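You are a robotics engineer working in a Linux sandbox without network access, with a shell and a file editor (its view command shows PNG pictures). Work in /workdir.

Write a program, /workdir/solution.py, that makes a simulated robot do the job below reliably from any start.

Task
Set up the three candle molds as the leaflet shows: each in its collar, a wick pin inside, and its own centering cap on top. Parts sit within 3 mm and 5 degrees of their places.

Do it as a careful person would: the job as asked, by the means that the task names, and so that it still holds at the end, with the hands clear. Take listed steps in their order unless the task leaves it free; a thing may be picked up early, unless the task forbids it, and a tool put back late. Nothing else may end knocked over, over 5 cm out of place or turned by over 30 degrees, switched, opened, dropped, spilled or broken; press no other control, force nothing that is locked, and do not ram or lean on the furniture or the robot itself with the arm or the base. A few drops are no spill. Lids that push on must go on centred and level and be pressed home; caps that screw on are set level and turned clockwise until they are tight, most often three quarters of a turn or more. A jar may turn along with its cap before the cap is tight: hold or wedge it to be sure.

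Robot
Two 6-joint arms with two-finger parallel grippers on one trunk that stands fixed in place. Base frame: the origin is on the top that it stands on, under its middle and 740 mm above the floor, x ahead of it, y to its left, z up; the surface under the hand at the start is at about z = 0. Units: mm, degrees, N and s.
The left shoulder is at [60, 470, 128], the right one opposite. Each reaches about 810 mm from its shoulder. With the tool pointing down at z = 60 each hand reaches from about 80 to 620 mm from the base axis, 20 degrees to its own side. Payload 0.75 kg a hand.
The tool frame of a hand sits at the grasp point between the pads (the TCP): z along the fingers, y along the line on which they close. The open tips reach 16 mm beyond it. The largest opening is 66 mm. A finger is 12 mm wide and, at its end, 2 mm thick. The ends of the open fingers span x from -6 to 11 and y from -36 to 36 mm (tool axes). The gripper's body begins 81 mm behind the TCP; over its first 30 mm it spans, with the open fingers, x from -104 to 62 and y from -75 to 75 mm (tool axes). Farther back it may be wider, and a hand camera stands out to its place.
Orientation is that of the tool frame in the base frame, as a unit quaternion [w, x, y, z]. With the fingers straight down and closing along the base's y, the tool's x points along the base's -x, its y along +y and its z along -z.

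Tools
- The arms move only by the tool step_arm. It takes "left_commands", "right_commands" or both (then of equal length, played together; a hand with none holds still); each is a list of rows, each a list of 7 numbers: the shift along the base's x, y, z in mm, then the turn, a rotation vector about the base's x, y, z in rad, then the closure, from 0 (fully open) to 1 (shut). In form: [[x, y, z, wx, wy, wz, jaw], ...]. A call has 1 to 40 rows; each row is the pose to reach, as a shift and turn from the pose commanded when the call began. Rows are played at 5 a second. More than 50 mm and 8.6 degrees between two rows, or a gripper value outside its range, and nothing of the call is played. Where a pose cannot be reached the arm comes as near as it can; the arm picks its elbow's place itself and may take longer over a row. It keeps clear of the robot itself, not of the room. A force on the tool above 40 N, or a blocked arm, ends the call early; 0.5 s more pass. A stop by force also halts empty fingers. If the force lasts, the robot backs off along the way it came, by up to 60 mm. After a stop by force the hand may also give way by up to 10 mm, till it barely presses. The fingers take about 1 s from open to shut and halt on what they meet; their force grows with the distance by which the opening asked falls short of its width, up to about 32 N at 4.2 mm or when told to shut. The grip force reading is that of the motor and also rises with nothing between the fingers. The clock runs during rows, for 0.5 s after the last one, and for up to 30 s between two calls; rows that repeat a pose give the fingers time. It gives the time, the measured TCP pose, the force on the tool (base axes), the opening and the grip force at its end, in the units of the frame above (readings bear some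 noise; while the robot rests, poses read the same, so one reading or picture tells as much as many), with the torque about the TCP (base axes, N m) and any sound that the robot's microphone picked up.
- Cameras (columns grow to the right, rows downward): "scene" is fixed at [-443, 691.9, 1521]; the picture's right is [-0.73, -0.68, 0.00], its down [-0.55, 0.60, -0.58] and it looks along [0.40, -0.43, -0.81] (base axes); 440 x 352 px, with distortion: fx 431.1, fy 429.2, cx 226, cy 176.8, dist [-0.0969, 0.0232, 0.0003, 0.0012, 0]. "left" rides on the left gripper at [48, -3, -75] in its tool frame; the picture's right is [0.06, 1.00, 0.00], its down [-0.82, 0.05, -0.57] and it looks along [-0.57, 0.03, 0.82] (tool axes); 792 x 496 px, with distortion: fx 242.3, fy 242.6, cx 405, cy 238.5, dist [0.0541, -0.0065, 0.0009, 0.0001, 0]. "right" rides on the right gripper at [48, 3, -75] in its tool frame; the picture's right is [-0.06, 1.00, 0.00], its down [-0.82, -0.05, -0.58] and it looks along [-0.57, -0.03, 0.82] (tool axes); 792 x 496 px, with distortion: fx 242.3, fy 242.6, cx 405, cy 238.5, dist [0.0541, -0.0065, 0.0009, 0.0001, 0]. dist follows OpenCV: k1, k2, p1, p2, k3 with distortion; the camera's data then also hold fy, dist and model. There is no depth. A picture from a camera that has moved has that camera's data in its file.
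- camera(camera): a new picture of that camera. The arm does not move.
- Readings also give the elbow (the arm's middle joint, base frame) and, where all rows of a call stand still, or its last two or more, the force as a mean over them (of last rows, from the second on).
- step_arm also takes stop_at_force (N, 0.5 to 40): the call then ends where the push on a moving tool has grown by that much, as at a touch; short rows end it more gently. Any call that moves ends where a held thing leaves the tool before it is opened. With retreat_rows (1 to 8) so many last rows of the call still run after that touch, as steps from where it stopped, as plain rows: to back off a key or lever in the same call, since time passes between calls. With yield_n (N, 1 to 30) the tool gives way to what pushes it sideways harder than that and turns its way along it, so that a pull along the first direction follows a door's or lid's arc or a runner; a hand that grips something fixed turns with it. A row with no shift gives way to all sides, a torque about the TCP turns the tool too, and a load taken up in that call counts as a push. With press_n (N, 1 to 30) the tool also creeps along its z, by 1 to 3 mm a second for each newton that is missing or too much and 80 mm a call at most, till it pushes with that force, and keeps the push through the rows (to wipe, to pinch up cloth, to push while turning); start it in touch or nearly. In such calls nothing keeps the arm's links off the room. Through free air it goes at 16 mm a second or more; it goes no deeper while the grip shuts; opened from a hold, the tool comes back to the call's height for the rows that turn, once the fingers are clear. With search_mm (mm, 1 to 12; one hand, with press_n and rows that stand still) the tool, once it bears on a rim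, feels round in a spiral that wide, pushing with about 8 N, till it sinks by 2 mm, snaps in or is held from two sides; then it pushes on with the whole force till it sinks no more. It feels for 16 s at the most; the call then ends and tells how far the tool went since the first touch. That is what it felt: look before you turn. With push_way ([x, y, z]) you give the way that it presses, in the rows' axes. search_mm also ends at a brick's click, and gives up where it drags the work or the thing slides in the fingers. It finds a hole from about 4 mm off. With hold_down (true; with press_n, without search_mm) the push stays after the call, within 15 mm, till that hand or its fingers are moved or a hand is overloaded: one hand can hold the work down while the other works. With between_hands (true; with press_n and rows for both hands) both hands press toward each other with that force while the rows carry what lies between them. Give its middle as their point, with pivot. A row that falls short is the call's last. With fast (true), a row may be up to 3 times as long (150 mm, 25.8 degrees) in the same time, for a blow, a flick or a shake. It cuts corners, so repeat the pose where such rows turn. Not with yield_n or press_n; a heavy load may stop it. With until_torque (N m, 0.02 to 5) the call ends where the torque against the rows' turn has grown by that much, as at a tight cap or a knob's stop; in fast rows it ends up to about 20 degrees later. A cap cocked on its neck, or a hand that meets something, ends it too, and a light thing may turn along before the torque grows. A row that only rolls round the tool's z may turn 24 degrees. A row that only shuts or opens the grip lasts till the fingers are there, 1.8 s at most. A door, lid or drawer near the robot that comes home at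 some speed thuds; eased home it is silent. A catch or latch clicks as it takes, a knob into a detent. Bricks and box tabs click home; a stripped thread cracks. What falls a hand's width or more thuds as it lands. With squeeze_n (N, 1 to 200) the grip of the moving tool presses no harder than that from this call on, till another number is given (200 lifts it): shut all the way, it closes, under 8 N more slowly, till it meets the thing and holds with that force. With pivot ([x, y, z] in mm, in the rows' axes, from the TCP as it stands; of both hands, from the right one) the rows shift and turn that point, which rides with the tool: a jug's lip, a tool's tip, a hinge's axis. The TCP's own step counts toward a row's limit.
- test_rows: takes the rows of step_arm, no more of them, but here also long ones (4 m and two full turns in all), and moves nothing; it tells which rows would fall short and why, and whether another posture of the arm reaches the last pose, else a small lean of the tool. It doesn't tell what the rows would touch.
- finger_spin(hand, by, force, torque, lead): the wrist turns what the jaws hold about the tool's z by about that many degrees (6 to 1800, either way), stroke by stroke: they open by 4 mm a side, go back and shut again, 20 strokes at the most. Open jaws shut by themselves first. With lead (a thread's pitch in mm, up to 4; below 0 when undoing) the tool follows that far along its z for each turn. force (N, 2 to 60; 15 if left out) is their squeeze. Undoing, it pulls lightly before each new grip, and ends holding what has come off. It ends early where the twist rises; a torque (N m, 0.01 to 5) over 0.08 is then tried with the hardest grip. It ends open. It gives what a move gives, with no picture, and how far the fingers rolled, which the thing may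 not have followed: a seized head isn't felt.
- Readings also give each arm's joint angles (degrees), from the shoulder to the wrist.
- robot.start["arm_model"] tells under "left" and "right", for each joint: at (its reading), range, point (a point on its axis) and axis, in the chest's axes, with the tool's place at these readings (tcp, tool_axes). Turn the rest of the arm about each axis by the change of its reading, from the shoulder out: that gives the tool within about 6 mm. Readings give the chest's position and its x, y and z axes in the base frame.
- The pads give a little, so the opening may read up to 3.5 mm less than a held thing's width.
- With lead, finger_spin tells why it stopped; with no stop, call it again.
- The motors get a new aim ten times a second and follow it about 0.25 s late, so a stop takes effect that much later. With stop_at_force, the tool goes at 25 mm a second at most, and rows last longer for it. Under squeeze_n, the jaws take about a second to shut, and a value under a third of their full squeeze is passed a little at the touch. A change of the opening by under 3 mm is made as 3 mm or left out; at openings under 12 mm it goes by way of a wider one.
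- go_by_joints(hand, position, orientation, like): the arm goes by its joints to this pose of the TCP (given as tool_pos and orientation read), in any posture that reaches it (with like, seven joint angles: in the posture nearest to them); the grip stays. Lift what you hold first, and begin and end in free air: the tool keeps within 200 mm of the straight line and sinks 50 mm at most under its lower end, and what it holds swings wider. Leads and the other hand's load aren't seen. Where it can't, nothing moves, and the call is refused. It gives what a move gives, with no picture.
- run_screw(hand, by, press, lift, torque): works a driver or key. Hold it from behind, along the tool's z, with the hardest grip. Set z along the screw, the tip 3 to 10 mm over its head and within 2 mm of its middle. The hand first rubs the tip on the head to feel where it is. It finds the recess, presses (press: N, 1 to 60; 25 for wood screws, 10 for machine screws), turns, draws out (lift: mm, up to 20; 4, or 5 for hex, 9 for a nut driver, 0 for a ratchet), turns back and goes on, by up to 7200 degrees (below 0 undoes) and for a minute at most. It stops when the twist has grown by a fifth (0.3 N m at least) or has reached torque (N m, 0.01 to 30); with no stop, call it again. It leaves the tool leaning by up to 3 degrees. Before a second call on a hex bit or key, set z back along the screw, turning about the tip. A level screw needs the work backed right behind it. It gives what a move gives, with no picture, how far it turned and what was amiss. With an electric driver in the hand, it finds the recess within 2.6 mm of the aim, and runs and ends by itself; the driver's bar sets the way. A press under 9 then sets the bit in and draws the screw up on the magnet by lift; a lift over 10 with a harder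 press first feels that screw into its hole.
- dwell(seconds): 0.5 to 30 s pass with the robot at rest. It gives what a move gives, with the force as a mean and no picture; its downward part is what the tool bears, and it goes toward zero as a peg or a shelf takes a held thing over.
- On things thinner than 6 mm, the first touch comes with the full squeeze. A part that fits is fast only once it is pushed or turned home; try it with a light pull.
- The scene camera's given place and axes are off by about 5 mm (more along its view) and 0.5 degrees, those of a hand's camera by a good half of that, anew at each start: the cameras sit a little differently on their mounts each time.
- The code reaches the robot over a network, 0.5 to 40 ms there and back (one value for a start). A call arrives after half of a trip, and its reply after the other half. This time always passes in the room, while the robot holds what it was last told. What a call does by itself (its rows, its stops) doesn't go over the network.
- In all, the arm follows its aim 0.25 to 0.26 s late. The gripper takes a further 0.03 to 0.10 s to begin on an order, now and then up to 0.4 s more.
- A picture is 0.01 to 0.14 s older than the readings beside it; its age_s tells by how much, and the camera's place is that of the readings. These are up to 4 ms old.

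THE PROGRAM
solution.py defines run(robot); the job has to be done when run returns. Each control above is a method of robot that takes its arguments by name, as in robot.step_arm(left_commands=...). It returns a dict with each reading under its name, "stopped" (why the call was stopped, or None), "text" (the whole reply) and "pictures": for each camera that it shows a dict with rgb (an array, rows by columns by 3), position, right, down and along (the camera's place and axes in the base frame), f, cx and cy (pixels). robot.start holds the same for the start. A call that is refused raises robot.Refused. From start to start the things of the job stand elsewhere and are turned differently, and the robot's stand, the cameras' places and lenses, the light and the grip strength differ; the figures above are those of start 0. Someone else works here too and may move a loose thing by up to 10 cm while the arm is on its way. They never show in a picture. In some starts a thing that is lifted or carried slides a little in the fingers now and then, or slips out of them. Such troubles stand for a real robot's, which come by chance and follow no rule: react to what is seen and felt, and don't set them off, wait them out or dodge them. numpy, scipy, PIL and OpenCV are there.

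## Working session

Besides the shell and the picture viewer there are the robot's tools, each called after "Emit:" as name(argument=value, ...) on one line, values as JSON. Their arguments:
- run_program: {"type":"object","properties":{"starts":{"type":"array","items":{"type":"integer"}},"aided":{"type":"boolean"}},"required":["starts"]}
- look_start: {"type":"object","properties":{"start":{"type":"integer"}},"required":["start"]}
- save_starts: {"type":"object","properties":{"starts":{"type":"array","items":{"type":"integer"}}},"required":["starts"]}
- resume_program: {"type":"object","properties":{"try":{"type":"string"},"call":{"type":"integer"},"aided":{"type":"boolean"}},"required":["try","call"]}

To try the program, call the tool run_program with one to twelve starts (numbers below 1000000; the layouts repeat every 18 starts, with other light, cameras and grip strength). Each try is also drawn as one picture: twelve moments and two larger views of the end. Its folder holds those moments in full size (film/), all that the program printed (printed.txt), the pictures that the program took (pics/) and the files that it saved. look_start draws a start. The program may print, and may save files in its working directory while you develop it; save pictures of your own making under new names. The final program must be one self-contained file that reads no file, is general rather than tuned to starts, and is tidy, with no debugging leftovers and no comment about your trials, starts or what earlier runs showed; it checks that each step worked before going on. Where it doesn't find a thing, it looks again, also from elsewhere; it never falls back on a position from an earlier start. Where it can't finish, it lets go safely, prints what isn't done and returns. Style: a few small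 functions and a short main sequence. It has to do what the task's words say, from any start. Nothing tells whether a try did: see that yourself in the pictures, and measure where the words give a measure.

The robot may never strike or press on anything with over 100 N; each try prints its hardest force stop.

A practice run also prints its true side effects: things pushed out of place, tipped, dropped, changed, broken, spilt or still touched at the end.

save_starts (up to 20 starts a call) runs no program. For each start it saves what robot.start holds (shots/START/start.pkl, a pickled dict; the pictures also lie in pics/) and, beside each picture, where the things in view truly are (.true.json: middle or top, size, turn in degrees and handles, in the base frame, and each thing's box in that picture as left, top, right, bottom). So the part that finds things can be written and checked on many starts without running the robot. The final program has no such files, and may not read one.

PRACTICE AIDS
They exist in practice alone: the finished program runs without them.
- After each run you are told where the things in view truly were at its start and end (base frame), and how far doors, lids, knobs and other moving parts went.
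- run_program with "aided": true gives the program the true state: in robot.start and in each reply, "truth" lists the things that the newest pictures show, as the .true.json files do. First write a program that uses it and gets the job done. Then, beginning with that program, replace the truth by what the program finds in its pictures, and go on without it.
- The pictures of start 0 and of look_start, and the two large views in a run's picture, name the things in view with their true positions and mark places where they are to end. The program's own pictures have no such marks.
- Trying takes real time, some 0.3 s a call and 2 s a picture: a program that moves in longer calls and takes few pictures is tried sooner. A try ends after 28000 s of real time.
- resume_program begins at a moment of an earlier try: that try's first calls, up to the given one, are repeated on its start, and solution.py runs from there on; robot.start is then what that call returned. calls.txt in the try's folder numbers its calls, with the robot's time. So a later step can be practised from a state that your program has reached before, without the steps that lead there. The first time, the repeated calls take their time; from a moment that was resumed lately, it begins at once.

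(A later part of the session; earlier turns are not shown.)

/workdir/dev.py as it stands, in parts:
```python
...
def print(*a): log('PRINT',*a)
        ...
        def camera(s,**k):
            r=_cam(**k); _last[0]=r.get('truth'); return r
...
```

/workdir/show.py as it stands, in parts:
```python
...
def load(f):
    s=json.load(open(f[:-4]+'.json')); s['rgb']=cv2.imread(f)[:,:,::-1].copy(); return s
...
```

```bash
cd /workdir; cat src/e_job.py
```

```text
# ---------------------------------------------------------------- the bench

SEAT_Z = {"mold": 10, "pin": 4, "cap": 59}
LIFT = {"mold": 11, "pin": 62, "cap": 46}
RIM = {"mold": 11, "pin": 62, "cap": 7}
SLANTS = {"mold": ((5, 18, 4), (25, 90, 4)), "pin": ((5, 18, 4), (25, 95, 4)),
          "cap": ((5, 30, 5), (15, 64, 20), (45, 180, 3))}
LOOKOUTS = ((8, 250), (-15, 380), (-40, 250), (-40, 380), (-65, 380), (-90, 250))
OFFSET_SPREAD = np.array([2, 0.6, 0.7, 3, 1.3, 2.3])


class Bench:
    """The two hands and what is known of the things on the table."""

    def __init__(self, robot):
        self.hands = [Hand(robot, name) for name in ("left", "right")]
        self.plate = Thing("plate")
        self.parts = [Thing(kind, "round" if kind == "pin" else shape) for kind in SEAT_Z for shape in SIDES]
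        self.fixed = posts(self.hands)

    def known(self, *but):
        return [thing for thing in (self.plate, *self.parts) if not thing.lost and thing not in but]

    def obstacles(self, *but):
        return np.concatenate([self.fixed, *map(outline_from_above, self.known(*but))])

    def stack(self, shape):
        """The parts that are already in place at a collar."""
        return [part for part in self.parts if part.seat == shape]

    def filled(self, kind, shape):
        return any(part.kind == kind for part in self.stack(shape))

    def vacancies(self, part):
        """The collars at which a part would be the next to go in."""
        return [shape for shape in (SIDES if part.kind == "pin" else [part.shape])
                if not part.seat and len(self.stack(shape)) == list(SEAT_Z).index(part.kind)]

    def base(self, kind, shape):
        """What a part is set into or onto."""
        return self.plate if kind == "mold" else self.parts[list(SIDES).index(shape)]

    def seat(self, kind, shape):
        return self.base(kind, shape).pose @ pose((COLLAR_X[shape] * (kind == "mold"), 0, SEAT_Z[kind]))


def travel(bench, hand, goal):
    hand.move(*route(hand, goal, bench.obstacles(hand.load)), pace=14 if hand.load else 28)


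def park(bench, hand):
    if strides(hand.pose, lookout(hand, *LOOKOUTS[0]), 40, 20) > 1:
        travel(bench, hand, lookout(hand, *LOOKOUTS[0]))


def take_turn(bench, hand):
    """Get the other hand out of this one's way."""
    park(bench, bench.hands[hand is bench.hands[0]])


def look_from(bench, hand, goals):
    """Pictures from those of these tool poses that the hand gets to."""
    views = []
    for goal in goals:
        with suppress(Trouble):
            take_turn(bench, hand)
            travel(bench, hand, goal)
            views.append(hand.look())
    return views


def look_round(bench, place):
    """Pictures of a place from all round it, by the nearer hand as far as it can."""
    views = []
    for hand in sorted(bench.hands, key=lambda hand: norm((place - hand.shoulder)[:2])):
        tools = [hand.drawn_in(station(hand, place * (1, 1, 0) + (0, 0, 215), yaw=yaw) @ pose((0, 110 * side, 0)))
                 for yaw, side in ((-60, 1), (0, 1), (60, 1), (60, -1), (0, -1), (-60, -1))]
        if len(views) < 5:
            views += look_from(bench, hand, [tool for tool in tools if strain(hand, tool, -1) < np.inf
                                             and headroom(tool, GRIPPER, bench.fixed, 25) < 0])
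    return views


def unhidden(bench, view, thing):
    """A mask of the pixels where nothing taller hides a thing."""
    return view.clear([other for other in bench.known(thing) if top(other) > top(thing) + 1])


def measure(bench, view, thing, doubt):
    """Correct a thing's pose from a picture."""
    for scale, least in ((1, 0.35), (2.5, 0.35)):
        quality, seen = fit(view, thing, thing.pose, scale * np.array(doubt), unhidden(bench, view, thing), 3)
        if quality > least:
            thing.pose = seen
            return
    raise Trouble(f"the {thing} is not where it should be")


def measure_load(view):
    """Correct the grip from a picture; the load may have slid or swung between the fingers."""
    hand, part, mask = view.hand, view.hand.load, view.clear()
    best = fit(view, part, part.pose, (2, 2, 2, 2), mask, 3)
    if best[0] < 0.42:
        for x, z, swing in product((-14, -7, 0, 7, 14), (-8, 0, 8), (-20, -10, 0, 10, 20)):
            guess = hand.pose @ pose(PAD + (x, 0, z), (0, swing, 0)) @ pose(-PAD) @ inv(hand.grip)
            best = max(best, fit(view, part, guess, (3, 3, 4, 3), mask, 1), key=first)
    if best[0] < 0.3:
        raise Trouble(f"the {part} can't be made out between the fingers")
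    part.pose = fit(view, part, best[1], (2, 2, 2, 2), mask)[1]
    hand.grip = inv(part.pose) @ hand.pose


def measure_seat(bench, view, kind, shape):
    """Correct the plate, and all that stands on it, from a picture, and give a seat's pose."""
    before = bench.plate.pose
    measure(bench, view, bench.plate, (2.5, 2, 0.6, 1))
    for part in bench.parts:
        if part.seat:
            part.pose = bench.plate.pose @ inv(before) @ part.pose
    if kind != "mold":
        mold = bench.base(kind, shape)
        guess = nearest_turn(mold, bench.seat("mold", shape))
        mold.pose = fit(view, mold, guess, (0.5, 0.5, 0.15, 0.5), unhidden(bench, view, mold))[1]
    return bench.seat(kind, shape)


def nearest_turn(part, place):
    return min((place @ turn for turn in turns(part)), key=lambda turned: norm(gap(turned, part.pose)[3:]))


def evidence(bench, view, part, shape):
    """How clearly a picture shows a part in its seat; 1 is clear enough."""
    guess = nearest_turn(part, bench.seat(part.kind, shape))
    doubt = (1.3, 1.5, 0.5, 1) if part.kind == "pin" else (1.5, 2, 1, 25 if part.shape == "round" else 2)
    quality, seen = fit(view, Thing(part.kind, part.shape, guess, shape), guess, doubt, view.clear(), 3)
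    off = as_step(inv(guess) @ seen)
    return quality / (0.2 if part.kind == "pin" else 0.33) * (max(norm(off[:2]), abs(off[2]), norm(off[3:5])) < 2.8)


def confirm(bench, views, part, shape):
    """Note whether the pictures show a part in its seat, and a cap with the pin through its hub."""
    parts = [part] + [pin for pin in bench.stack(shape) if pin.kind == "pin" and part.kind == "cap"]
    crown, scores = rise(HEIGHT[part.kind]), []
    for view in views:
        if view.at(view.clear(), (bench.seat(part.kind, shape) @ crown)[None, None, :3, 3]).all():
            with suppress(Trouble):
                measure_seat(bench, view, part.kind, shape)
                scores.append([evidence(bench, view, each, shape) for each in parts])
    part.seat, part.lost = None, not scores or np.mean(scores, 0).min() < 1
    if not part.lost:
        part.pose, part.seat = nearest_turn(part, bench.seat(part.kind, shape)), shape
    return part.seat


# ---------------------------------------------------------------- the survey

def calibrate_camera(view):
    """Find how a camera sits on its mount from the fingers in its picture."""
    hand, fingers = view.hand, Thing("fingers", view.opening)
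    quality, tool = fit(view, fingers, hand.pose, (3, 3, 0.25, 0.25), view.clear(fingers=False), tries=5)
    if quality > 0.6:
        hand.eye = inv(tool) @ view.pose


def adjust(bench, sights):
    """Find the joint offsets and the plate's pose that best explain these fits of the plate."""
    seen = [(view, inv(view.pose) @ place) for view, place in sights]

    def errors(values):
        for hand, shares in zip(bench.hands, values[3:].reshape(2, 6)):
            hand.offsets = shares * OFFSET_SPREAD
        bench.plate.pose, bench.plate.lost = pose((*values[:2], 0), (0, 0, values[2])), False
        misses = [as_step(inv(bench.plate.pose) @ view.pose @ place) for view, place in seen]
        return np.r_[values[3:], np.ravel(np.array(misses) / (1.5, 1.5, 1.5, 0.6, 0.4, 0.3))]

    start = np.r_[sights[0][1][:2, 3], heading(sights[0][1]), np.zeros(12)]
    errors(least_squares(errors, start, loss="soft_l1", f_scale=2).x)


def calibrate_arms(bench, views):
    """Find the plate, and calibrate both arms on it."""
    plate, fits = bench.plate, []
    for view in views:
        for _, guess in candidates([view], plate, (220, 0), (350, 450), 1):
            fits.append(max(((*fit(view, plate, guess @ spin(yaw), (6, 12, 3, 3), view.clear(), 3), view)
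                             for yaw in (0, 180)), key=first))
    fits = sorted((found for found in fits if found[0] > 0.4), key=first, reverse=True)
    if fits:
        adjust(bench, [(view, place) for _, place, view in fits if strides(place, fits[0][1], 70, 12) < 1])
        fits = [(*fit(view, plate, plate.pose, (2, 2, 1, 1), view.clear(), 3), view) for view in views]
        adjust(bench, [(view, place) for quality, place, view in fits if quality > 0.75 * max(map(first, fits))
                       or quality > 0.45])


def find_parts(bench, views):
    for part in bench.parts:
        place = identify(views, part, bench.known())
        part.pose, part.lost = (bench.plate.pose, True) if place is None else (place, False)


def survey(bench):
    """Calibrate cameras and arms, and find the plate, the parts and what stands in the way."""
    for hand in bench.hands:
        hand.wake()
        hand.move(hand.drawn_in(rise(270 - hand.pose[2, 3]) @ hand.pose), pace=25)
    for hand in bench.hands:
        park(bench, hand)
        calibrate_camera(hand.look())
    views = []
    for shift in (0, 10, 18):
        if bench.plate.lost:
            for hand in bench.hands:
                views += look_from(bench, hand, [lookout(hand, angle - shift, radius) for angle, radius in LOOKOUTS])
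            calibrate_arms(bench, views)
    if bench.plate.lost:
        raise GiveUp("the plate was not found")
    points, shoulders = scenery(views), np.array([hand.shoulder[:2] for hand in bench.hands])
    bench.fixed = np.r_[bench.fixed, points[norm(points[:, None, :2] - shoulders, axis=2).min(1) > 260]]
    for hand in bench.hands[::-1]:
        views += look_from(bench, hand, [station(hand, apply(bench.plate.pose, (x, 0, 175)), yaw=yaw)
                                         for x, yaw in ((-60, -25), (60, 25))])
    calibrate_arms(bench, views)
    find_parts(bench, views)


def search(bench, part):
    """Look for a lost part: where it was last seen, then all over the table. It may be in a seat."""
    last, best = part.pose[:3, 3], (0.26, None)
    regions = [np.array([x, y, 0]) for x, y in product((130, 400), (-450, -150, 150, 450))]
    for near in [last, *sorted(regions, key=lambda region: norm(region - last))]:
        for closer in (False, True):
            views = look_round(bench, near)
            if any(confirm(bench, views, part, shape) for shape in bench.vacancies(part)):
                return
            quality, place = locate(views, part, near, bench.known()) if views else (0, None)
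            if quality < 0.14:
                break
            best = max(best, (quality, place), key=first)
            if closer or norm((place[:3, 3] - near)[:2]) < 90:
                break
            near = place[:3, 3]
        if best[0] > 0.4:
            break
    if best[1] is None:
        raise GiveUp(f"the {part} was not found")
    part.pose, part.lost = best[1], False


# ---------------------------------------------------------------- handling

def ease(bench, part, place, lift, points):
    """The cost of holding a part at a place, by hand and style."""
    return np.array([[best_turn(hand, part, place, grip, lift, points)[0] + cost / 2
                      for cost, grip in styles(part)] for hand in bench.hands])


def rests(bench, part, points):
    """Poses on the bare table in which to let go of a part, each with a cost.

    A toppled part may also be let go aslant, so that it tips onto its foot, or be laid down anew.
    """
    spots = np.mgrid[60:500:20, -300:301:20, 0:1].reshape(3, -1).T
    spots = sorted(spots, key=lambda spot: max(norm(spot - hand.shoulder) for hand in bench.hands))
    room = KDTree(points[:, :2]).query(np.array(spots)[:, :2])[0]
    tight, roomy = (np.compress(room > least, spots, 0) for least in (55, 80))
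    options = [(0, pose(spot)) for spot in (*tight[:60:2], *tight[60::25])]
    for cost, angle, height in SLANTS[part.kind] * toppled(part):
        slant = pose(turn=(0, angle, 0)) @ spin(30 * (str(part) == "hexagon mold"))
        slant = rise(height - corners_of(part, slant)[:, 2].min()) @ slant
        options += [(cost, pose(spot, (0, 0, 100 * index)) @ slant) for index, spot in enumerate(roomy[:120:3])]
    return options


def plan(bench, part, shape):
    """The cheapest way to a part's seat: its cost, the hand and style, and a rest on the way, if needed."""
    seat, points = bench.seat(part.kind, shape), bench.obstacles(part)
    taking = ease(bench, part, part.pose, 35, points)
    landing = ease(bench, part, seat, LIFT[part.kind] + 15, bench.obstacles(part, *bench.stack(shape)))
    options = [((taking + landing).min() + 1000 * toppled(part), taking + landing, None)]
    if options[0][0] > 14:
        for cost, rest in rests(bench, part, points):
            stop = ease(bench, part, rest, 35, points)
            cost += 8 + (norm(gap(part.pose, rest)[:3]) + norm(gap(rest, seat)[:3])) / 200
            options.append((cost + (taking + stop).min() + (0 if toppled(part) else (stop + landing).min()),
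                            taking + stop, rest))
    cost, costs, rest = min(options, key=first)
    hand, style = np.unravel_index(costs.argmin(), costs.shape)
    return cost, part, bench.hands[hand], styles(part)[style][1], rest


def backed(hand, tool, distance):
    return hand.drawn_in(tool @ rise(-distance))


def overhang(part, grip):
    """How far a held part reaches back from the fingertips."""
    return PAD[2] - corners_of(part, inv(grip))[:, 2].min()


def pick(bench, hand, part, style):
    """Take hold of a part, looking again till it is seen where the hand expects it."""
    above = overhang(part, style)
    turn = best_turn(hand, part, part.pose, style, 35, bench.obstacles(part))[1]
    hand.failures.append(part.pose @ turn @ style)
    take_turn(bench, hand)
    travel(bench, hand, backed(hand, part.pose @ turn @ style, above + 45))
    part.lost = True
    for look in range(4):
        expected = part.pose
        measure(bench, hand.look(), part, (3, 1.5, 0.8 if lean(part.pose) < 3 else 2, 3))
        if look and strides(expected, part.pose, 3, 4) < 1:
            break
        hand.move(backed(hand, part.pose @ turn @ style, above + 12), pace=14)
    hand.settle(backed(hand, part.pose @ turn @ style, above + 6))
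    hand.settle(part.pose @ turn @ style)
    hand.set_jaws(0)
    if not -2.6 < hand.opening - (ROD if part.kind == "pin" else WIDTH[part.kind]) < 9:
        raise Trouble(f"the fingers missed the {part}")
    hand.load, hand.grip, part.lost = part, inv(part.pose) @ hand.pose, False
    hand.failures.pop()
    hand.move(hand.drawn_in(rise(15) @ hand.pose))
    measure_load(hand.look())


def approach(bench, hand, place, lift, points):
    """Carry the load to above a place, and give the turn in which it is to land there."""
    turn = best_turn(hand, hand.load, place, hand.grip, lift, points)[1]
    if turn is None:
        raise Trouble(f"the {hand.load} can't be set down as it is held")
    travel(bench, hand, hand.drawn_in(rise(lift + 7) @ place @ turn @ hand.grip))
    return turn


def release(hand):
    part = hand.load
    hand.set_jaws(OPEN)
    hand.load = None
    hand.move(backed(hand, hand.pose, overhang(part, hand.grip) + 35), pace=12)


def set_down(bench, hand, rest):
    part, upright = hand.load, lean(rest) < 1
    turn = approach(bench, hand, rest, 10, bench.obstacles(part))
    measure_load(hand.look())
    landing = rest @ turn @ hand.grip
    hand.settle(rise(4 * upright) @ landing)
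    if upright:
        hand.dip(landing[2, 3] - 8)
    release(hand)
    part.lost = True


def lower_in(bench, hand, shape):
    """Line the load up over its seat and lower it in."""
    part, kind = hand.load, hand.load.kind
    turn = approach(bench, hand, bench.seat(kind, shape), LIFT[kind] + 15, bench.obstacles(part, *bench.stack(shape)))
    view = hand.look()
    measure_load(view)
    seat = measure_seat(bench, view, kind, shape)
    landing = seat @ turn @ hand.grip
    if kind == "cap":
        hand.settle(rise(LIFT[kind] + 4) @ landing)
    hand.settle(hand.true_pose(hand.swung(hand.inverse(rise(RIM[kind]) @ landing) - hand.offsets, 7)))
    hand.trim(apply(seat, (0, 0, RIM[kind])), 0.6 if kind == "pin" else 1)
    if kind == "pin":
        if hand.dip(landing[2, 3] + RIM[kind] - 6) > 2.5:
            raise Trouble(f"the {part} did not go in")
        hand.move(rise(6) @ landing, pace=4)
    if hand.dip(landing[2, 3] - 4) - 4 > {"mold": 2.2, "pin": 8, "cap": 3}[kind]:
        raise Trouble(f"the {part} did not go all the way down")


def insert(bench, hand, shape):
    part = hand.load
    for tries_left in (3, 2, 1, 0):
        try:
            lower_in(bench, hand, shape)
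            break
        except Trouble as trouble:
            print(trouble)
            if not (tries_left and hand.load):
                raise
    release(hand)
    if not confirm(bench, [hand.look()], part, shape):
        raise Trouble(f"the {part} does not sit right")


def free(bench, hand):
    """Get a hand empty, open and clear, whatever it was doing."""
    if hand.load:
        part, points = hand.load, bench.obstacles(hand.load)
        set_down(bench, hand, min(rests(bench, part, points), key=lambda option: option[0]
                                  + best_turn(hand, part, option[1], hand.grip, 10, points)[0]
                                  + norm(gap(option[1], part.pose)[:3]) / 100)[1])
    elif hand.jaw or hand.pose[2, 3] < 130:
        hand.set_jaws(OPEN)
        hand.move(backed(hand, hand.pose, 50), pace=12)


def attempt(bench, shape):
    """Take the next step toward filling a seat: find a lost part, or move one."""
    for part in bench.parts:
        if part.lost:
            return search(bench, part)
    parts = [part for part in bench.parts if shape in bench.vacancies(part)]
    cost, part, hand, style, rest = min((plan(bench, part, shape) for part in parts), key=first)
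    if cost == np.inf:
        raise GiveUp(f"no hand can move the {part}")
    standing = not toppled(part)
    pick(bench, hand, part, style)
    if rest is None:
        return insert(bench, hand, shape)
    set_down(bench, hand, rest)
    if standing:
        measure(bench, hand.look(), part, (3, 3, 2, 3))
        part.lost = False


def install(bench, kind, shape):
    troubled = False
    for _ in range(16):
        try:
            for hand in bench.hands * troubled:
                free(bench, hand)
            if bench.filled(kind, shape):
                return
            troubled = False
            attempt(bench, shape)
        except Trouble as trouble:
            print(trouble)
            troubled = True
    raise GiveUp(f"gave up on the {kind} at the {shape} collar")


def inspect(bench):
    """Whether all caps still sit on their molds, each with a pin through its hub."""
    views = look_round(bench, bench.plate.pose[:3, 3])
    return all([confirm(bench, views, part, part.shape) for part in bench.parts if part.kind == "cap"])


def withdraw(bench):
    for hand in bench.hands:
        with suppress(Trouble):
            free(bench, hand)
        with suppress(Trouble):
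            if hand.load:
                hand.dip(0)
                release(hand)
            park(bench, hand)


def run(robot):
    bench = Bench(robot)
    try:
        survey(bench)
        for _ in range(3):
            for kind, shape in product(SEAT_Z, SIDES):
                install(bench, kind, shape)
            if inspect(bench):
                break
    except (Trouble, GiveUp) as trouble:
        print(trouble)
    withdraw(bench)
    missing = [str(part) for part in bench.parts if not part.seat]
    print("Not in place: " + ", ".join(missing) if missing else "All three molds are set up.")
```

```bash
cd /workdir; cat dev.py; cat flow.sh sec.sh summ.py; sh flow.sh 025_start82; echo; sh flow.sh 025_start80
```

```text
# ======== dev only ========
import pickle as _pk, os as _os, copy as _cp, traceback as _tb, time as _tm, builtins as _bi
np.set_printoptions(suppress=True, precision=1, linewidth=200)
_LOG=open('log.txt','w'); _fits=[]; _n=[0]; _t=[0]; _calls=[0]; _truth={}; _depth=[0]; _T0=_tm.time(); _aim=[None]
def log(*a): _LOG.write(f'{_t[0]:6.1f} c{_calls[0]:<4}'+'  '*_depth[0]+' '.join(f'{x:.2f}' if isinstance(x,float) else str(x) for x in a)+'\n'); _LOG.flush()
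def print(*a): log('PRINT',*a)
_K=int(_os.getcwd().split('start')[-1]) if 'start' in _os.getcwd() else -1
_look=Hand.look; _fit=fit; _run=run; _call=Hand.call
_hands=set()
def _l(self):
    _hands.add(self)
    v=_look(self); _n[0]+=1; _fits.append(dict(n=-_n[0],ctx='truth',truth=_last[0])); _calls[0]+=1; v.n=_n[0]; log('[pic',v.n,self.name,']',truth()); return v
Hand.look=_l
def _c(self,control,aim,**k):
    def ctl(**k):
        _calls[0]+=1; r=control(**k); _t[0]=r['t']
        for line in r['text'].split('\n'):
            if 'short' in line or 'sound' in line or 'heard' in line or 'stopped' in line: log('!!',line)
        return r
    _call(self,ctl,aim,**k)
    if _aim[0] is not None and self.load: log('.',gap(_aim[0],self.load.pose),'F',self.push,'w',self.opening)
Hand.call=_c
def fit(view,thing,guess,doubt,mask,*a,**k):
    out=_fit(view,thing,guess,doubt,mask,*a,**k)
    if hasattr(view,'n') and _ctx[-1]!='locate':
        h=view.hand
        _fits.append(dict(n=view.n,hand=h.name,cam=view.pose,eye=h.eye,opening=view.opening,kind=thing.kind,shape=thing.shape,seat=thing.seat,guess=guess,doubt=doubt,mask=cv2.imencode('.png',(mask>0).astype(np.uint8))[1],out=out,held=thing is h.load,ctx=_ctx[-1]))
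        if _ctx[-1] not in('calibrate_arms','find_parts','locate') and tuple(doubt)!=(3,3,4,3): log('fit',thing,'held' if thing is h.load else '',thing.seat or '','q',float(out[0]),gap(guess,out[1]))
    return out
_ctx=['']
def _wrap(name,show=lambda *a:(),after=lambda r,*a:()):
    f=globals()[name]
    def g(*a,**k):
        log(name.upper(),*show(*a)); _depth[0]+=1; _ctx.append(name); t=_tm.time()
        try:
            r=f(*a,**k); x=after(r,*a)
            if x or _tm.time()-t>8: log('->',*x,f'({_tm.time()-t:.0f}s)')
            return r
        except Trouble as e: log('TROUBLE',e); raise
        finally: _depth[0]-=1; _ctx.pop(); _aim[0]=None if name in('lower_in','set_down') else _aim[0]
    globals()[name]=g
_wrap('calibrate_arms',after=lambda r,b,v:(None if b.plate.pose is None else as_step(b.plate.pose),*[h.offsets for h in b.hands]))
_wrap('find_parts',after=lambda r,b,*a:[f'{p}:{None if p.lost else p.pose[:3,3].round()}' for p in b.parts if not p.seat])
_wrap('pick',lambda b,h,p,s:(h.name,p,p.pose[:3,3]),lambda r,b,h,p,s:('width',h.opening))
_wrap('confirm',lambda b,v,p,s:(p,s),lambda r,*a:(r,)); _wrap('lower_in'); _wrap('free',lambda b,h:(h.name,h.load)); _wrap('inspect',after=lambda r,b:(r,)); _wrap('locate',after=lambda r,*a:(float(r[0]),r[1][:3,3],float(lean(r[1])))); _wrap('insert',lambda b,h,s:(h.name,h.load,s)); _wrap('set_down',lambda b,h,s:(h.name,h.load,s[:3,3])); _wrap('search',lambda b,p:(p,p.pose[:3,3]))
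_wrap('plan',lambda b,p,s:(p,s),lambda r,*a:(float(r[0]),r[2].name,float(lean(r[3]@DOWN)),None if r[4] is None else (r[4][:3,3],round(lean(r[4])))))
def _m(name):
    f=getattr(Hand,name)
    def g(self,*a,**k):
        if name=='trim': _aim[0]=pose(a[0])@spin(heading(self.load.pose))
        if _aim[0] is not None: log(name)
        r=f(self,*a,**k)
        if name=='dip': log('dip ->',float(r),'F',self.push)
        if name=='settle': log('settled',gap(a[0],self.pose))
        return r
    setattr(Hand,name,g)
for _k in('trim','dip','settle','set_jaws'): _m(_k)
_last=[None]
def truth(odd=True):
    return '; '.join(f"{x['name']} {x['centre']} t{x['tilt']} y{x['yaw']}" for x in (_last[0] or []) if not odd or (x['name'] not in('leaflet','pouring plate') and (x['tilt']>2 or x['foot_top_z'][0] not in(0,10,14,69)) and not any(h.load and h.load.kind in x['name'] and norm(h.load.pose[:2,3]-x['centre'][:2])<15 for h in _hands)))
def run(robot):
    _cam=robot.camera
    class R:
        def __getattr__(s,k): return getattr(robot,k)
        def camera(s,**k):
            r=_cam(**k); _last[0]=r.get('truth'); return r
    try: globals().get('experiment',_run)(R())
    except Exception: log(_tb.format_exc()); _bi.print(_tb.format_exc()[-100:])
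    finally: _pk.dump(_fits,open('fits.pkl','wb')); log('END real',_tm.time()-_T0)
# flow.sh RUN : coarse story of a run
grep -E "PRINT|SEARCH|LOCATE|SET_DOWN|INSERT|PICK|INSPECT|FREE|Error|-> [0-9.]+ \[|!!" runs/$1/log.txt | grep -v -E "LOCATE$|FREE \w+ None" | sed -E 's/^ *[0-9.]+ //; s/ +/ /g; s/\.[0-9]([] ])/\1/g' | cut -c1-${2:-110}
sec () 
{ 
    awk -v a=$2 -v b=$3 '{c=substr($0,9,5)+0} c>=a&&c<=b' runs/$1/log.txt | grep -v -E " (trim|dip|settle|set_jaws|LOWER_IN)$" | cut -c8-${4:-120}
}
import sys,glob,re
for f in sorted(glob.glob(f'runs/{sys.argv[1]}_start*/log.txt'),key=lambda f:int(f.split('start')[1].split('/')[0])):
    L=open(f).read().split('\n'); print('==',f.split('/')[1],[l[-16:] for l in L if 'END real' in l],L[-2][:12] if len(L)>1 else ''); last=''; ctx=''
    for l in L:
        m=l[12:].strip()
        if re.match('PICK|INSERT|SET_DOWN',m): ctx=m[:34]
        if (m.startswith('TROUBLE') or (m.startswith('[pic') and m.split(']',1)[1].strip()) or 'Error' in l) :
            m=re.sub(r'the commanded.*|stopped in|the \w+ arm stopped:|\(\w+ hand\)|TROUBLE ','',m); k=re.sub(r'\[pic \d+ \w+ \]','',m)
            if k!=last: print('  ',l[:12].split()[-1] if l[:12].split() else '',ctx,'|',m[:150]); last=k
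c42 PICK right round mold [ 349 -390 -0]
c52 INSERT right round mold round
c57 !! stopped in row 4 (right hand): the held thing left the tool; the commanded pose is now the measured one
c57 PRINT the round mold slipped from the fingers
c57 PRINT the round mold slipped from the fingers
c59 SEARCH round mold [141 -21 26]
c62 !! right hand out of reach, approached as far as the arm can: row 1 (row 1: the arm is stretched; short by
c63 !! right hand out of reach, approached as far as the arm can: row 1 (row 1: the arm is stretched; short by
c66 PICK right square mold [ 217 -365 -0]
c67 PRINT the right arm refused: row 1 steps farther than a row can; nothing moved
c67 PICK right square mold [ 217 -365 -0]
c68 PRINT the right arm refused: row 1 steps farther than a row can; nothing moved
c68 PICK right square mold [ 217 -365 -0]
c69 PRINT the right arm refused: row 1 steps farther than a row can; nothing moved
c69 PICK right square mold [ 217 -365 -0]
c70 PRINT the right arm refused: row 1 steps farther than a row can; nothing moved
c70 PICK right square mold [ 217 -365 -0]
c71 PRINT the right arm refused: row 1 steps farther than a row can; nothing moved
c71 PICK right square mold [ 217 -365 -0]
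c72 PRINT the right arm refused: row 1 steps farther than a row can; nothing moved
c72 PICK right square mold [ 217 -365 -0]
c73 PRINT the right arm refused: row 1 steps farther than a row can; nothing moved
c73 PICK right square mold [ 217 -365 -0]
c74 PRINT the right arm refused: row 1 steps farther than a row can; nothing moved
c74 PICK right square mold [ 217 -365 -0]
c75 PRINT the right arm refused: row 1 steps farther than a row can; nothing moved
c75 PICK right square mold [ 217 -365 -0]
c76 PRINT the right arm refused: row 1 steps farther than a row can; nothing moved
c76 PICK right square mold [ 217 -365 -0]
c77 PRINT the right arm refused: row 1 steps farther than a row can; nothing moved
c77 PICK right square mold [ 217 -365 -0]
c78 PRINT the right arm refused: row 1 steps farther than a row can; nothing moved
c78 PICK right square mold [ 217 -365 -0]
c79 PRINT the right arm refused: row 1 steps farther than a row can; nothing moved
c79 PICK right square mold [ 217 -365 -0]
c80 PRINT the right arm refused: row 1 steps farther than a row can; nothing moved
c80 PICK right square mold [ 217 -365 -0]
c81 PRINT the right arm refused: row 1 steps farther than a row can; nothing moved
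c81 PICK right square mold [ 217 -365 -0]
c82 PRINT the right arm refused: row 1 steps farther than a row can; nothing moved
c82 PRINT gave up on the mold at the square collar
c83 PRINT Not in place: square mold, hexagon mold, pin, pin, pin, round cap, square cap, hexagon cap

c42 PICK left round mold [99. -6 -0]
c52 INSERT left round mold round
c69 PICK right square mold [ 183 -196 -0]
c79 INSERT right square mold square
c91 PRINT the square mold did not go all the way down
c110 PICK right hexagon mold [ 480 -236 -0]
c124 PRINT forced drop
c124 SEARCH hexagon mold [ 400 -121 45]
c136 -> 0.60 [ 481 -191 22] 90.05 (18s)
c148 -> 0.65 [ 481 -190 21. ] 88.12 (15s)
c148 PICK right hexagon mold [ 481 -190 21. ]
c157 SET_DOWN right hexagon mold [ 160. -240. 11]
c165 SEARCH hexagon mold [ 160 -239 11. ]
c180 -> 0.52 [ 160 -226 63] 179.12 (16s)
c180 PICK right hexagon mold [ 160 -226 63]
c190 SET_DOWN right hexagon mold [ 160. -200. 27.]
c190 PRINT the hexagon mold can't be set down as it is held
c190 FREE right hexagon mold
c190 SET_DOWN right hexagon mold [120. 0. 0.]
c190 PRINT the hexagon mold can't be set down as it is held
c190 FREE right hexagon mold
c190 SET_DOWN right hexagon mold [120. 0. 0.]
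c190 PRINT the hexagon mold can't be set down as it is held
c190 FREE right hexagon mold
c190 SET_DOWN right hexagon mold [120. 0. 0.]
c190 PRINT the hexagon mold can't be set down as it is held
c190 FREE right hexagon mold
c190 SET_DOWN right hexagon mold [120. 0. 0.]
c190 PRINT the hexagon mold can't be set down as it is held
c190 FREE right hexagon mold
c190 SET_DOWN right hexagon mold [120. 0. 0.]
c190 PRINT the hexagon mold can't be set down as it is held
c190 FREE right hexagon mold
c190 SET_DOWN right hexagon mold [120. 0. 0.]
c190 PRINT the hexagon mold can't be set down as it is held
c190 FREE right hexagon mold
c190 SET_DOWN right hexagon mold [120. 0. 0.]
c190 PRINT the hexagon mold can't be set down as it is held
c190 FREE right hexagon mold
c190 SET_DOWN right hexagon mold [120. 0. 0.]
c190 PRINT the hexagon mold can't be set down as it is held
c190 FREE right hexagon mold
c190 SET_DOWN right hexagon mold [120. 0. 0.]
c190 PRINT the hexagon mold can't be set down as it is held
c190 FREE right hexagon mold
c190 SET_DOWN right hexagon mold [120. 0. 0.]
c190 PRINT the hexagon mold can't be set down as it is held
c190 FREE right hexagon mold
c190 SET_DOWN right hexagon mold [120. 0. 0.]
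c190 PRINT the hexagon mold can't be set down as it is held
c190 PRINT gave up on the mold at the hexagon collar
c190 FREE right hexagon mold
c190 SET_DOWN right hexagon mold [120. 0. 0.]
c201 PRINT Not in place: hexagon mold, pin, pin, pin, round cap, square cap, hexagon cap
```

```bash
cd /workdir; . ./sec.sh; sec 025_start82 42 68 190; cat runs/025_start82/calls.txt | sed -n 52,70p | cut -c1-220; ls runs/025_start82 runs/025_start82/film
```

```text
c42  [pic 18 left ] 
c42  CALIBRATE_ARMS
c42    -> [182.2  71.    0.    0.    0.   65.6] [ 0.4  0.6  0.3 -1.1  0.5 -2.4] [-0.3  0.2  0.4  0.6  0.6  4.7] (21s)
c42  FIND_PARTS
c42    -> round mold:[ 350. -391.   -0.] square mold:[ 218. -366.   -1.] hexagon mold:[ 409. -166.   -0.] pin:[182. 315.   0.] pin:[ 202. -190.   -0.] pin:[ 429. -294.   -0.] round ca
c42  PLAN round mold round
c42    -> 0.89 right 0.00 None (0s)
c42  PICK right round mold [ 349.9 -390.6   -0.1]
c45    [pic 19 right ] 
c45    fit round mold   q 0.54 [-0.8 -0.2 -1.4 -0.2 -0.2 -0. ]
c47    [pic 20 right ] 
c47    fit round mold   q 0.52 [-0.3  0.  -0.3  0.1  0.2 -0.6]
c48    settled [-0.  -1.1  0.   0.1 -0.2 -0.3]
c49    settled [-0.7  0.1  0.   0.2 -0.  -0.4]
c52    [pic 21 right ] 
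c52    fit round mold held  q 0.55 [ 0.6  0.5 -0.5 -0.1 -0.1 -0.4]
c52    fit round mold held  q 0.55 [ 0.   0.  -0.   0.   0.  -0.3]
c52    -> width 45.90 (15s)
c52  INSERT right round mold round
c55      [pic 22 right ] 
c55      fit round mold held  q 0.59 [ 0.1 -0.   0.2 -0.  -0.1 -0.5]
c55      fit round mold held  q 0.59 [-0.  -0.   0.1 -0.  -0.  -0.4]
c55      fit plate   q 0.60 [-0.   0.3 -0.5 -0.1  0.1 -0. ]
c56      settled [ 0.6 -1.3 -0.6 -0.  -0.1 -0.3]
c57      !! stopped in row 4 (right hand): the held thing left the tool; the commanded pose is now the measured one
c57      TROUBLE the round mold slipped from the fingers
c57    PRINT the round mold slipped from the fingers
c57    TROUBLE the round mold slipped from the fingers
c57  PRINT the round mold slipped from the fingers
c57  FREE left None
c57  FREE right None
c59  SEARCH round mold [141.9 -21.9  26.6]
c61    [pic 23 right ] round mold [144.0, -3.0, 45.0] t5 y127.0
c62    !! right hand out of reach, approached as far as the arm can: row 1 (row 1: the arm is stretched; short by 5.0 mm and 1.0 degrees)
c63    !! right hand out of reach, approached as far as the arm can: row 1 (row 1: the arm is stretched; short by 12.0 mm and 7.0 degrees)
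c66    CONFIRM round mold round
c66      fit plate   q 0.34 [-0.1  9.9 -1.1 -0.2 -0.1 -1. ]
c66      fit plate   q 0.50 [ 1.7 13.6 -1.3  0.1  0.1 -0.9]
c66      fit round mold  round q 0.65 [ -0.8   2.4   0.5  -2.    0.7 -11.1]
c66      -> round (0s)
c66  PLAN square mold square
c66    -> 2.31 right 10.00 None (0s)
c66  PICK right square mold [ 217.9 -365.9   -0.5]
c67    TROUBLE the right arm refused: row 1 steps farther than a row can; nothing moved
c67  PRINT the right arm refused: row 1 steps farther than a row can; nothing moved
c67  FREE left None
c67  FREE right None
c67  PLAN square mold square
c67    -> 3.49 right 0.00 None (0s)
c67  PICK right square mold [ 217.9 -365.9   -0.5]
c68    TROUBLE the right arm refused: row 1 steps farther than a row can; nothing moved
c68  PRINT the right arm refused: row 1 steps farther than a row can; nothing moved
c68  FREE left None
c68  FREE right None
c68  PLAN square mold square
c68    -> 3.87 right 10.00 None (0s)
c68  PICK right square mold [ 217.9 -365.9   -0.5]
52 105.5 s camera
53 114.6 s step_arm
54 116.0 s step_arm
55 116.0 s camera
56 117.4 s step_arm
57 119.1 s step_arm
58 121.2 s step_arm
59 123.0 s step_arm
60 130.3 s step_arm
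61 130.3 s camera
62 131.1 s step_arm
63 131.9 s step_arm
runs/025_start82:
calls.txt
film
film.png
fits.pkl
log.txt
pics
printed.txt
solution.py

runs/025_start82/film:
00_0s.png
01_8s.png
02_21s.png
03_31s.png
04_36s.png
05_51s.png
06_61s.png
07_96s.png
08_101s.png
09_115s.png
10_130s.png
11_135s.png
```

```bash
cd /workdir; . ./sec.sh; sec 025_start80 148 190 190 | head -70; cat tmp/exp_drop3.py
```

```text
c148   [pic 44 right ] hexagon mold [459.0, -167.0, 23.0] t90 y40.0
c148   CONFIRM hexagon mold hexagon
c148     fit plate   q 0.51 [ 0.5 -0.2 -0.   0.  -0.2 -0.2]
c148     fit hexagon mold  hexagon q 0.17 [-0.2 -1.4 -2.2  0.8 -0.4  0.5]
c148     -> None (0s)
c148   LOCATE
c148     -> 0.65 [ 481.2 -190.7   21. ] 88.12 (15s)
c148   -> (62s)
c148 PLAN hexagon mold hexagon
c148   -> 20.63 right 63.12 (array([ 160. , -240. ,   11.1]), 18) (17s)
c148 PICK right hexagon mold [ 481.2 -190.7   21. ]
c150   [pic 45 right ] hexagon mold [459.0, -167.0, 23.0] t90 y40.0
c150   fit hexagon mold   q 0.57 [-0.2 -2.5  1.2 -0.  -0.6 -1.1]
c152   [pic 46 right ] hexagon mold [459.0, -167.0, 23.0] t90 y40.0
c152   fit hexagon mold   q 0.58 [ 0.1 -0.   0.3 -0.2 -0.1 -0. ]
c153   settled [ 0.6 -0.1  1.  -0.  -0.1  0. ]
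c154   settled [-0.6 -0.  -0.6  0.2 -0.1 -0.3]
c157   [pic 47 right ] hexagon mold [457.0, -167.0, 38.0] t90 y40.0
c157   fit hexagon mold held  q 0.48 [-1.1 -0.7  0.5 -0.  -0.1 -0.1]
c157   fit hexagon mold held  q 0.48 [ 0.  0.  0. -0.  0.  0.]
c157   -> width 52.20 (16s)
c157 SET_DOWN right hexagon mold [ 160.  -240.    11.1]
c160   [pic 48 right ] 
c160   fit hexagon mold held  q 0.48 [ 0.5 -2.  -0.8  0.4 -0.8  3. ]
c160   fit hexagon mold held  q 0.49 [ 0.   0.  -0.   0.  -0.   0.1]
c162   settled [-0.   0.4 -0.6 -0.1  0.1 -0. ]
c165   -> (11s)
c165 SEARCH hexagon mold [ 160.4 -239.5   11. ]
c167   [pic 49 right ] hexagon mold [161.0, -226.0, 33.0] t180 y108.0
c169   [pic 50 right ] hexagon mold [161.0, -226.0, 33.0] t180 y108.0
c171   [pic 51 right ] hexagon mold [161.0, -226.0, 33.0] t180 y108.0
c173   [pic 52 right ] hexagon mold [161.0, -226.0, 33.0] t180 y108.0
c176   [pic 53 left ] hexagon mold [161.0, -226.0, 33.0] t180 y108.0
c178   [pic 54 left ] hexagon mold [161.0, -226.0, 33.0] t180 y108.0
c180   [pic 55 left ] hexagon mold [161.0, -226.0, 33.0] t180 y108.0
c180   CONFIRM hexagon mold hexagon
c180     fit plate   q 0.52 [ 1.2 -1.2 -0.4  0.1  0.5  0.2]
c180     fit hexagon mold  hexagon q 0.06 [ 0.3 -3.3  1.7 -0.7  0.3  0.8]
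c180     fit plate   q 0.68 [-2.1  0.9  1.  -0.2  0.3 -0.1]
c180     fit hexagon mold  hexagon q 0.34 [-6.7 -5.  -2.7 -0.4  0.6 -0.3]
c180     fit plate   q 0.54 [ 0.5 -0.3 -0.2 -0.1  0.1 -0. ]
c180     fit hexagon mold  hexagon q 0.14 [ 0.4  1.9  2.9 -0.3  0.1  0.4]
c180     fit plate   q 0.61 [ 0.8 -0.8  0.5 -0.1  0.   0.1]
c180     fit hexagon mold  hexagon q 0.06 [-0.3 -0.1  0.2  0.1 -0.2 -0.2]
c180     fit plate   q 0.57 [-0.6  1.1 -0.4  0.   0.2 -0. ]
c180     fit hexagon mold  hexagon q 0.07 [ 0.7 -0.1  1.   0.2 -0.1  0.2]
c180     -> None (1s)
c180   LOCATE
c180     -> 0.52 [ 160.2 -226.8   63.9] 179.12 (16s)
c180   -> (35s)
c180 PLAN hexagon mold hexagon
c180   -> 40.28 right 154.12 (array([ 160., -200.,   27.]), 90) (2s)
c180 PICK right hexagon mold [ 160.2 -226.8   63.9]
c183   [pic 56 right ] hexagon mold [161.0, -226.0, 33.0] t180 y108.0
c183   fit hexagon mold   q 0.51 [ 0.1 -0.1  0.2 -0.5 -0.2  0.3]
c185   [pic 57 right ] hexagon mold [161.0, -226.0, 33.0] t180 y108.0
c185   fit hexagon mold   q 0.43 [-0.3 -0.5  0.   0.6  0.6 -0.6]
c186   settled [ 0.3  0.3  1.5  0.1 -0.2 -0.2]
c187   settled [ 0.1 -1.3 -0.9 -0.   0.1  0.3]
c190   [pic 58 right ] 
c190   fit hexagon mold held  q 0.38 [ 0.3 -0.4  0.   0.3  0.2 -0. ]
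c190   fit hexagon mold held  q 0.21 [ 0.2 -0.1 -0.1  0.2  0.2  0.1]
c190   -> width 52.20 (20s)
c190 SET_DOWN right hexagon mold [ 160. -200.   27.]
c190   TROUBLE the hexagon mold can't be set down as it is held
c190 PRINT the hexagon mold can't be set down as it is held
c190 FREE left None
c190 FREE right hexagon mold
c190   SET_DOWN right hexagon mold [120.   0.   0.]
c190     TROUBLE the hexagon mold can't be set down as it is held

_rng=np.random.default_rng(_K); _todo={(k,list(SIDES)[(_K+i)%3]) for i,k in enumerate(SEAT_Z)}; _ins=insert; _data=[]; _loc=locate; _lk=Hand.look
def _lk2(self):
    v=_lk(self); v.truth=_last[0]; return v
Hand.look=_lk2
def locate(V,part,near,known):
    _data.append(dict(part=(part.kind,part.shape),last=pose(near),shots=[dict(n=v.n,cam=v.pose,eye=v.hand.eye,opening=v.opening,truth=v.truth) for v in V],known=[(t.kind,t.shape,t.pose,t.seat) for t in known]))
    _pk.dump(_data,open('drops.pkl','wb')); return _loc(V,part,near,known)
def insert(bench,hand,shape):
    part=hand.load
    if (part.kind,shape) not in _todo: return _ins(bench,hand,shape)
    _todo.discard((part.kind,shape)); pts=bench.obstacles(part); opts=[]
    for _ in range(300):
        p=np.r_[_rng.uniform(120,450),_rng.uniform(-300,300),30]; A={'mold':75,'pin':70,'cap':115}[part.kind]
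        if norm(pts[:,:2]-p[:2],axis=1).min()<50: continue
        t=raised(hand,station(hand,p,A,_rng.uniform(0,360))@spin(_rng.choice([0,180])),pts); j=hand.inverse(t)
        if abs(j[3])<125 and 30<j[4]<118 and abs(j[5])<150 and 250<norm(hand.stretch(t))<560: opts.append((t[2,3],t))
    try: travel(bench,hand,min(opts,key=first)[1])
    finally: hand.set_jaws(OPEN); hand.load=None; part.lost=True
    hand.move(backed(hand,hand.pose,40),pace=12); travel(bench,hand,lookout(hand,*LOOKOUTS[1]))
    raise Trouble('forced drop')
```

```bash
cd /workdir; cat runs/025_start82/printed.txt | cut -c1-400 | head -20; python3 - <<'E'
import pickle
F=pickle.load(open('runs/025_start82/fits.pkl','rb'))
for f in F:
    if f['ctx']=='truth' and -f['n']>=18:
        print(-f['n'],[(x['name'],x['centre'],x['yaw'],x['tilt']) for x in f['truth'] if 'plate' in x['name'] or 'round mold' in x['name']])
E
python3 show.py 025_start82 22 23
```

```text
18 [('pouring plate', [184.0, 71.0, 11.0], 66.0, 0), ('round mold', [354.0, -391.0, 33.0], 154.0, 0)]
19 [('pouring plate', [184.0, 71.0, 11.0], 66.0, 0), ('round mold', [354.0, -391.0, 33.0], 154.0, 0)]
20 [('pouring plate', [184.0, 71.0, 11.0], 66.0, 0), ('round mold', [354.0, -391.0, 33.0], 154.0, 0)]
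21 [('pouring plate', [184.0, 71.0, 11.0], 66.0, 0), ('round mold', [352.0, -390.0, 48.0], 154.0, 0)]
22 [('pouring plate', [184.0, 71.0, 11.0], 66.0, 0), ('round mold', [141.0, -19.0, 76.0], 131.0, 0)]
23 [('pouring plate', [186.0, 85.0, 11.0], 65.0, 0), ('round mold', [144.0, -3.0, 45.0], 127.0, 5)]
```

View /workdir/tmp/a.png

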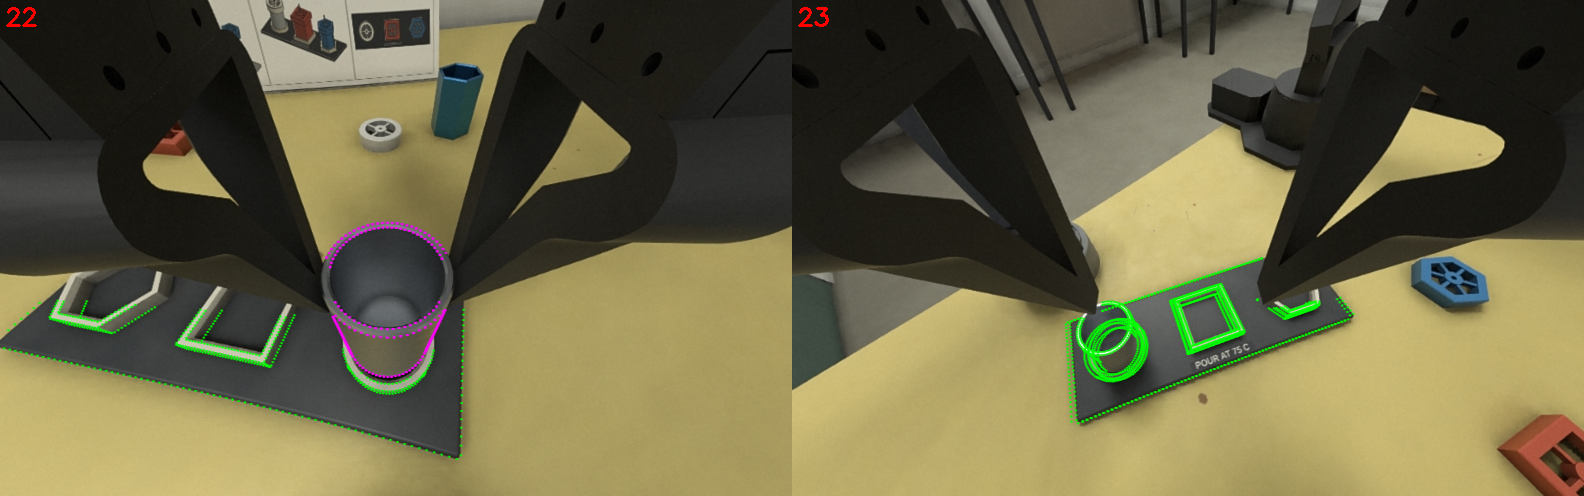

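```bash
cd /workdir; cat > solution.py <<'E'
def run(robot):
    s=robot.start
    print(s['text'][:900] if 'text' in s else s.keys())
    def show():
        r=robot.camera(camera='right')
        print([(x['name'],x['centre'],x['yaw'],x['tilt']) for x in r['truth'] if 'plate' in x['name'] or 'round mold' in x['name']])
    show()
    r=robot.step_arm(right_commands=[[0,0,0,0,0,0,1]]*2); print(r['right_tool_pos'],r['right_width'],r['right_wrist_force'])
    show()
E
```

```text
(no output)
```

Emit:
resume_program(try="025_start82", call=57, aided=true)

```text
start 82: the program ran to its end; ended at 120 s after 3 calls; force stops 0; side effects: mold round is still touched; picture: runs/026_start82/film.png
truly, at the start (base frame, mm): pouring plate middle [184.0, 71.0, 11.0], turned 66.0 degrees; round mold middle [354.0, -391.0, 33.0], turned 154.0 degrees; wick pin middle [183.0, 313.0, 51.0], turned 37.0 degrees; round centering cap middle [408.0, -68.0, 8.0], turned -137.0 degrees; square mold middle [222.0, -366.0, 33.0], turned -162.0 degrees; wick pin middle [206.0, -191.0, 51.0], turned 125.0 degrees; square centering cap middle [454.0, 191.0, 8.0], turned 162.0 degrees; hexagon mold middle [412.0, -165.0, 33.0], turned -128.0 degrees; wick pin middle [432.0, -294.0, 51.0], turned 157.0 degrees; hexagon centering cap middle [343.0, 305.0, 8.0], turned -131.0 degrees; leaflet middle [668.0, 6.0, 133.0], turned -92.0 degrees
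truly, at the end (base frame, mm): pouring plate middle [186.0, 85.0, 11.0], turned 65.0 degrees; round mold middle [144.0, -4.0, 45.0], turned 127.0 degrees; wick pin middle [183.0, 313.0, 51.0], turned 37.0 degrees; round centering cap middle [408.0, -68.0, 8.0], turned -137.0 degrees; square mold middle [222.0, -366.0, 33.0], turned -162.0 degrees; wick pin middle [206.0, -191.0, 51.0], turned 125.0 degrees; square centering cap middle [454.0, 191.0, 8.0], turned 162.0 degrees; hexagon mold middle [412.0, -165.0, 33.0], turned -128.0 degrees; wick pin middle [432.0, -294.0, 51.0], turned 157.0 degrees; hexagon centering cap middle [343.0, 305.0, 8.0], turned -131.0 degrees
t: 119.1
left_tool_pos: [307.7, 507.5, 281.4]
left_orientation: [-0.116, -0.045, 0.992, -0.003]
left_wrist_force: [-0.3, 0.1, 0.1]
left_wrist_torque: [-0.01, -0.1, 0.0]
left_width: 66.0
left_gripper_force: 0.0
left_joint angles: [-7.8, -11.3, 0.0, 93.3, -1.0, 111.3, -3.0]
left_elbow: [58.9, 469.8, 434.0]
right_tool_pos: [143.6, -18.8, 91.7]
right_orientation: [0.006, 0.023, 1.0, 0.011]
right_wrist_force: [0.2, -1.9, -0.1]
right_wrist_torque: [0.13, -0.12, 0.1]
right_width: 3.4
right_gripper_force: 20.6
right_joint angles: [79.7, 22.2, 0.0, 85.6, -0.6, 70.8, 82.4]
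right_elbow: [90.1, -304.1, 382.9]
right joints allow a turn about the tool's z of: [90.0, -250.0]
chest position: [-0.1, -0.1, 128.1]
chest axes: [[1.0, 0.0, 0.0], [0.0, 1.0, 0.0], [0.0, 0.0, 1.0]]
stopped in row 4 (right hand): the held thing left the tool; the commanded pose is now the measured one
[('pouring plate', [186.0, 85.0, 11.0], 65.0, 0), ('round mold', [144.0, -3.0, 45.0], 127.0, 5)]
[143.4, -19.0, 91.7] 3.4 [-0.2, -2.4, 0.2]
[('pouring plate', [186.0, 85.0, 11.0], 65.0, 0), ('round mold', [144.0, -4.0, 45.0], 127.0, 5)]
```

```bash
cd /workdir; cat show.py; cat tmp/fnd.py; cat tmp/par.sh; python3 show.py 025_start80 39 41 45 46 -c
```

```text
"""show.py RUNPREFIX n1 n2 ... [-c] [-r] : overlays of logged fits (-c: crop+zoom near the fingers, -r raw)"""
import sys,glob,pickle,json
exec(''.join(open(f'src/{n}.py').read() for n in('a_base','b_vision','c_arm')))
def pics(run):
    fs=sorted([f for f in glob.glob(run+'/pics/*.png') if not f.split('/')[-1].startswith('000_')],key=lambda f:int(f.split('/')[-1].split('_')[0]))
    return [None]+fs
def load(f):
    s=json.load(open(f[:-4]+'.json')); s['rgb']=cv2.imread(f)[:,:,::-1].copy(); return s
class FH:
    def __init__(s,e): s.joints=None; s.opening=e['opening']; s.eye=e['eye']; s.T=e['cam']@inv(e['eye']); s.load=None
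    def true_pose(s,j): return s.T
def mask_of(e): return cv2.imdecode(e['mask'],0).astype(np.float32)
def thing_of(e): return Thing(e['kind'],e['shape'],e['out'][1],e['seat'])
if __name__=='__main__':
    crop='-c' in sys.argv; raw='-r' in sys.argv; k=2 if crop else 1; ims=[]
    for a in sys.argv[1:]:
        if a[0]=='-': continue
        if '_' in a: run=glob.glob('runs/'+a)[0]; F=pickle.load(open(run+'/fits.pkl','rb')); P=pics(run); continue
        n=int(a); shot=load(P[n]); im=cv2.resize(shot['rgb'][:,:,::-1],None,fx=k,fy=k,interpolation=cv2.INTER_CUBIC)
        for e in F:
            if e['n']==n and not raw and e['ctx'] not in('calibrate_arms','truth'):
                v=View(FH(e),shot); C=inv(v.pose)@e['out'][1]; m=mask_of(e)
                u=v.project(apply(C,edge_points(thing_of(e),inv(C)[:3,3],2)[0])); u=u[sample(m,u[None])[0]>.5]
                for q in (u+.5)*k-.5: cv2.circle(im,tuple(np.rint(q*16).astype(int)),8,(255,0,255) if e['held'] else (0,255,0),-1,cv2.LINE_AA,4)
        if crop: im=im[60:560,560:1060]
        im=im[::-1,::-1].copy(); cv2.putText(im,str(n),(5,25),0,0.8,(0,0,255),2); ims.append(im)
    w=min(len(ims),3 if crop else 2)
    ims+=[ims[0]*0]*(-len(ims)%w)
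    cv2.imwrite('tmp/a.png',np.vstack([np.hstack(ims[i:i+w]) for i in range(0,len(ims),w)]))
from tmp.drops import *
import time
def good(d,t,p):
    c=apply(p,(0,0,HEIGHT[t.kind]/2))
    return any(norm(c-x['centre'])<13 and abs(lean(p)-x['tilt'])<10 for s in d['shots'] for x in s['truth'] if t.kind in x['name'])
if __name__=='__main__':
    C=cases(sys.argv[1]); out=''
    for i in [int(a) for a in sys.argv[2:]]:
        if i>=len(C): continue
        d=C[i]; t=Thing(*d['part']); V=views(d); known=[Thing(*k) for k in d['known']]; t0=time.time(); x=d['true']
        q,p=locate(V,t,d['last'][:3,3],known); c=apply(p,(0,0,HEIGHT[t.kind]/2))
        if good(d,t,p): print(i,'ok%.2f'%q,end=' | ',flush=True)
        else: print('\n'+str(i),d['run'][-2:],t,'BAD %.2f'%q,c.round(),round(lean(p)),'true',x and (x['centre'],x['tilt'],round(norm(d['last'][:2,3]-x['centre'][:2]))),flush=True)
    print()
export OMP_NUM_THREADS=1 OPENBLAS_NUM_THREADS=1 OPENCV_FOR_THREADS_NUM=1
m=$1; pat=$2; shift 2; a=""; b=""; k=0; for i in "$@"; do if [ $((k%2)) = 0 ]; then a="$a $i"; else b="$b $i"; fi; k=$((k+1)); done
python3 -m tmp.$m "$pat" $a > tmp/o1 2>&1 & python3 -m tmp.$m "$pat" $b > tmp/o2 2>&1; wait; cat tmp/o1 tmp/o2 
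```

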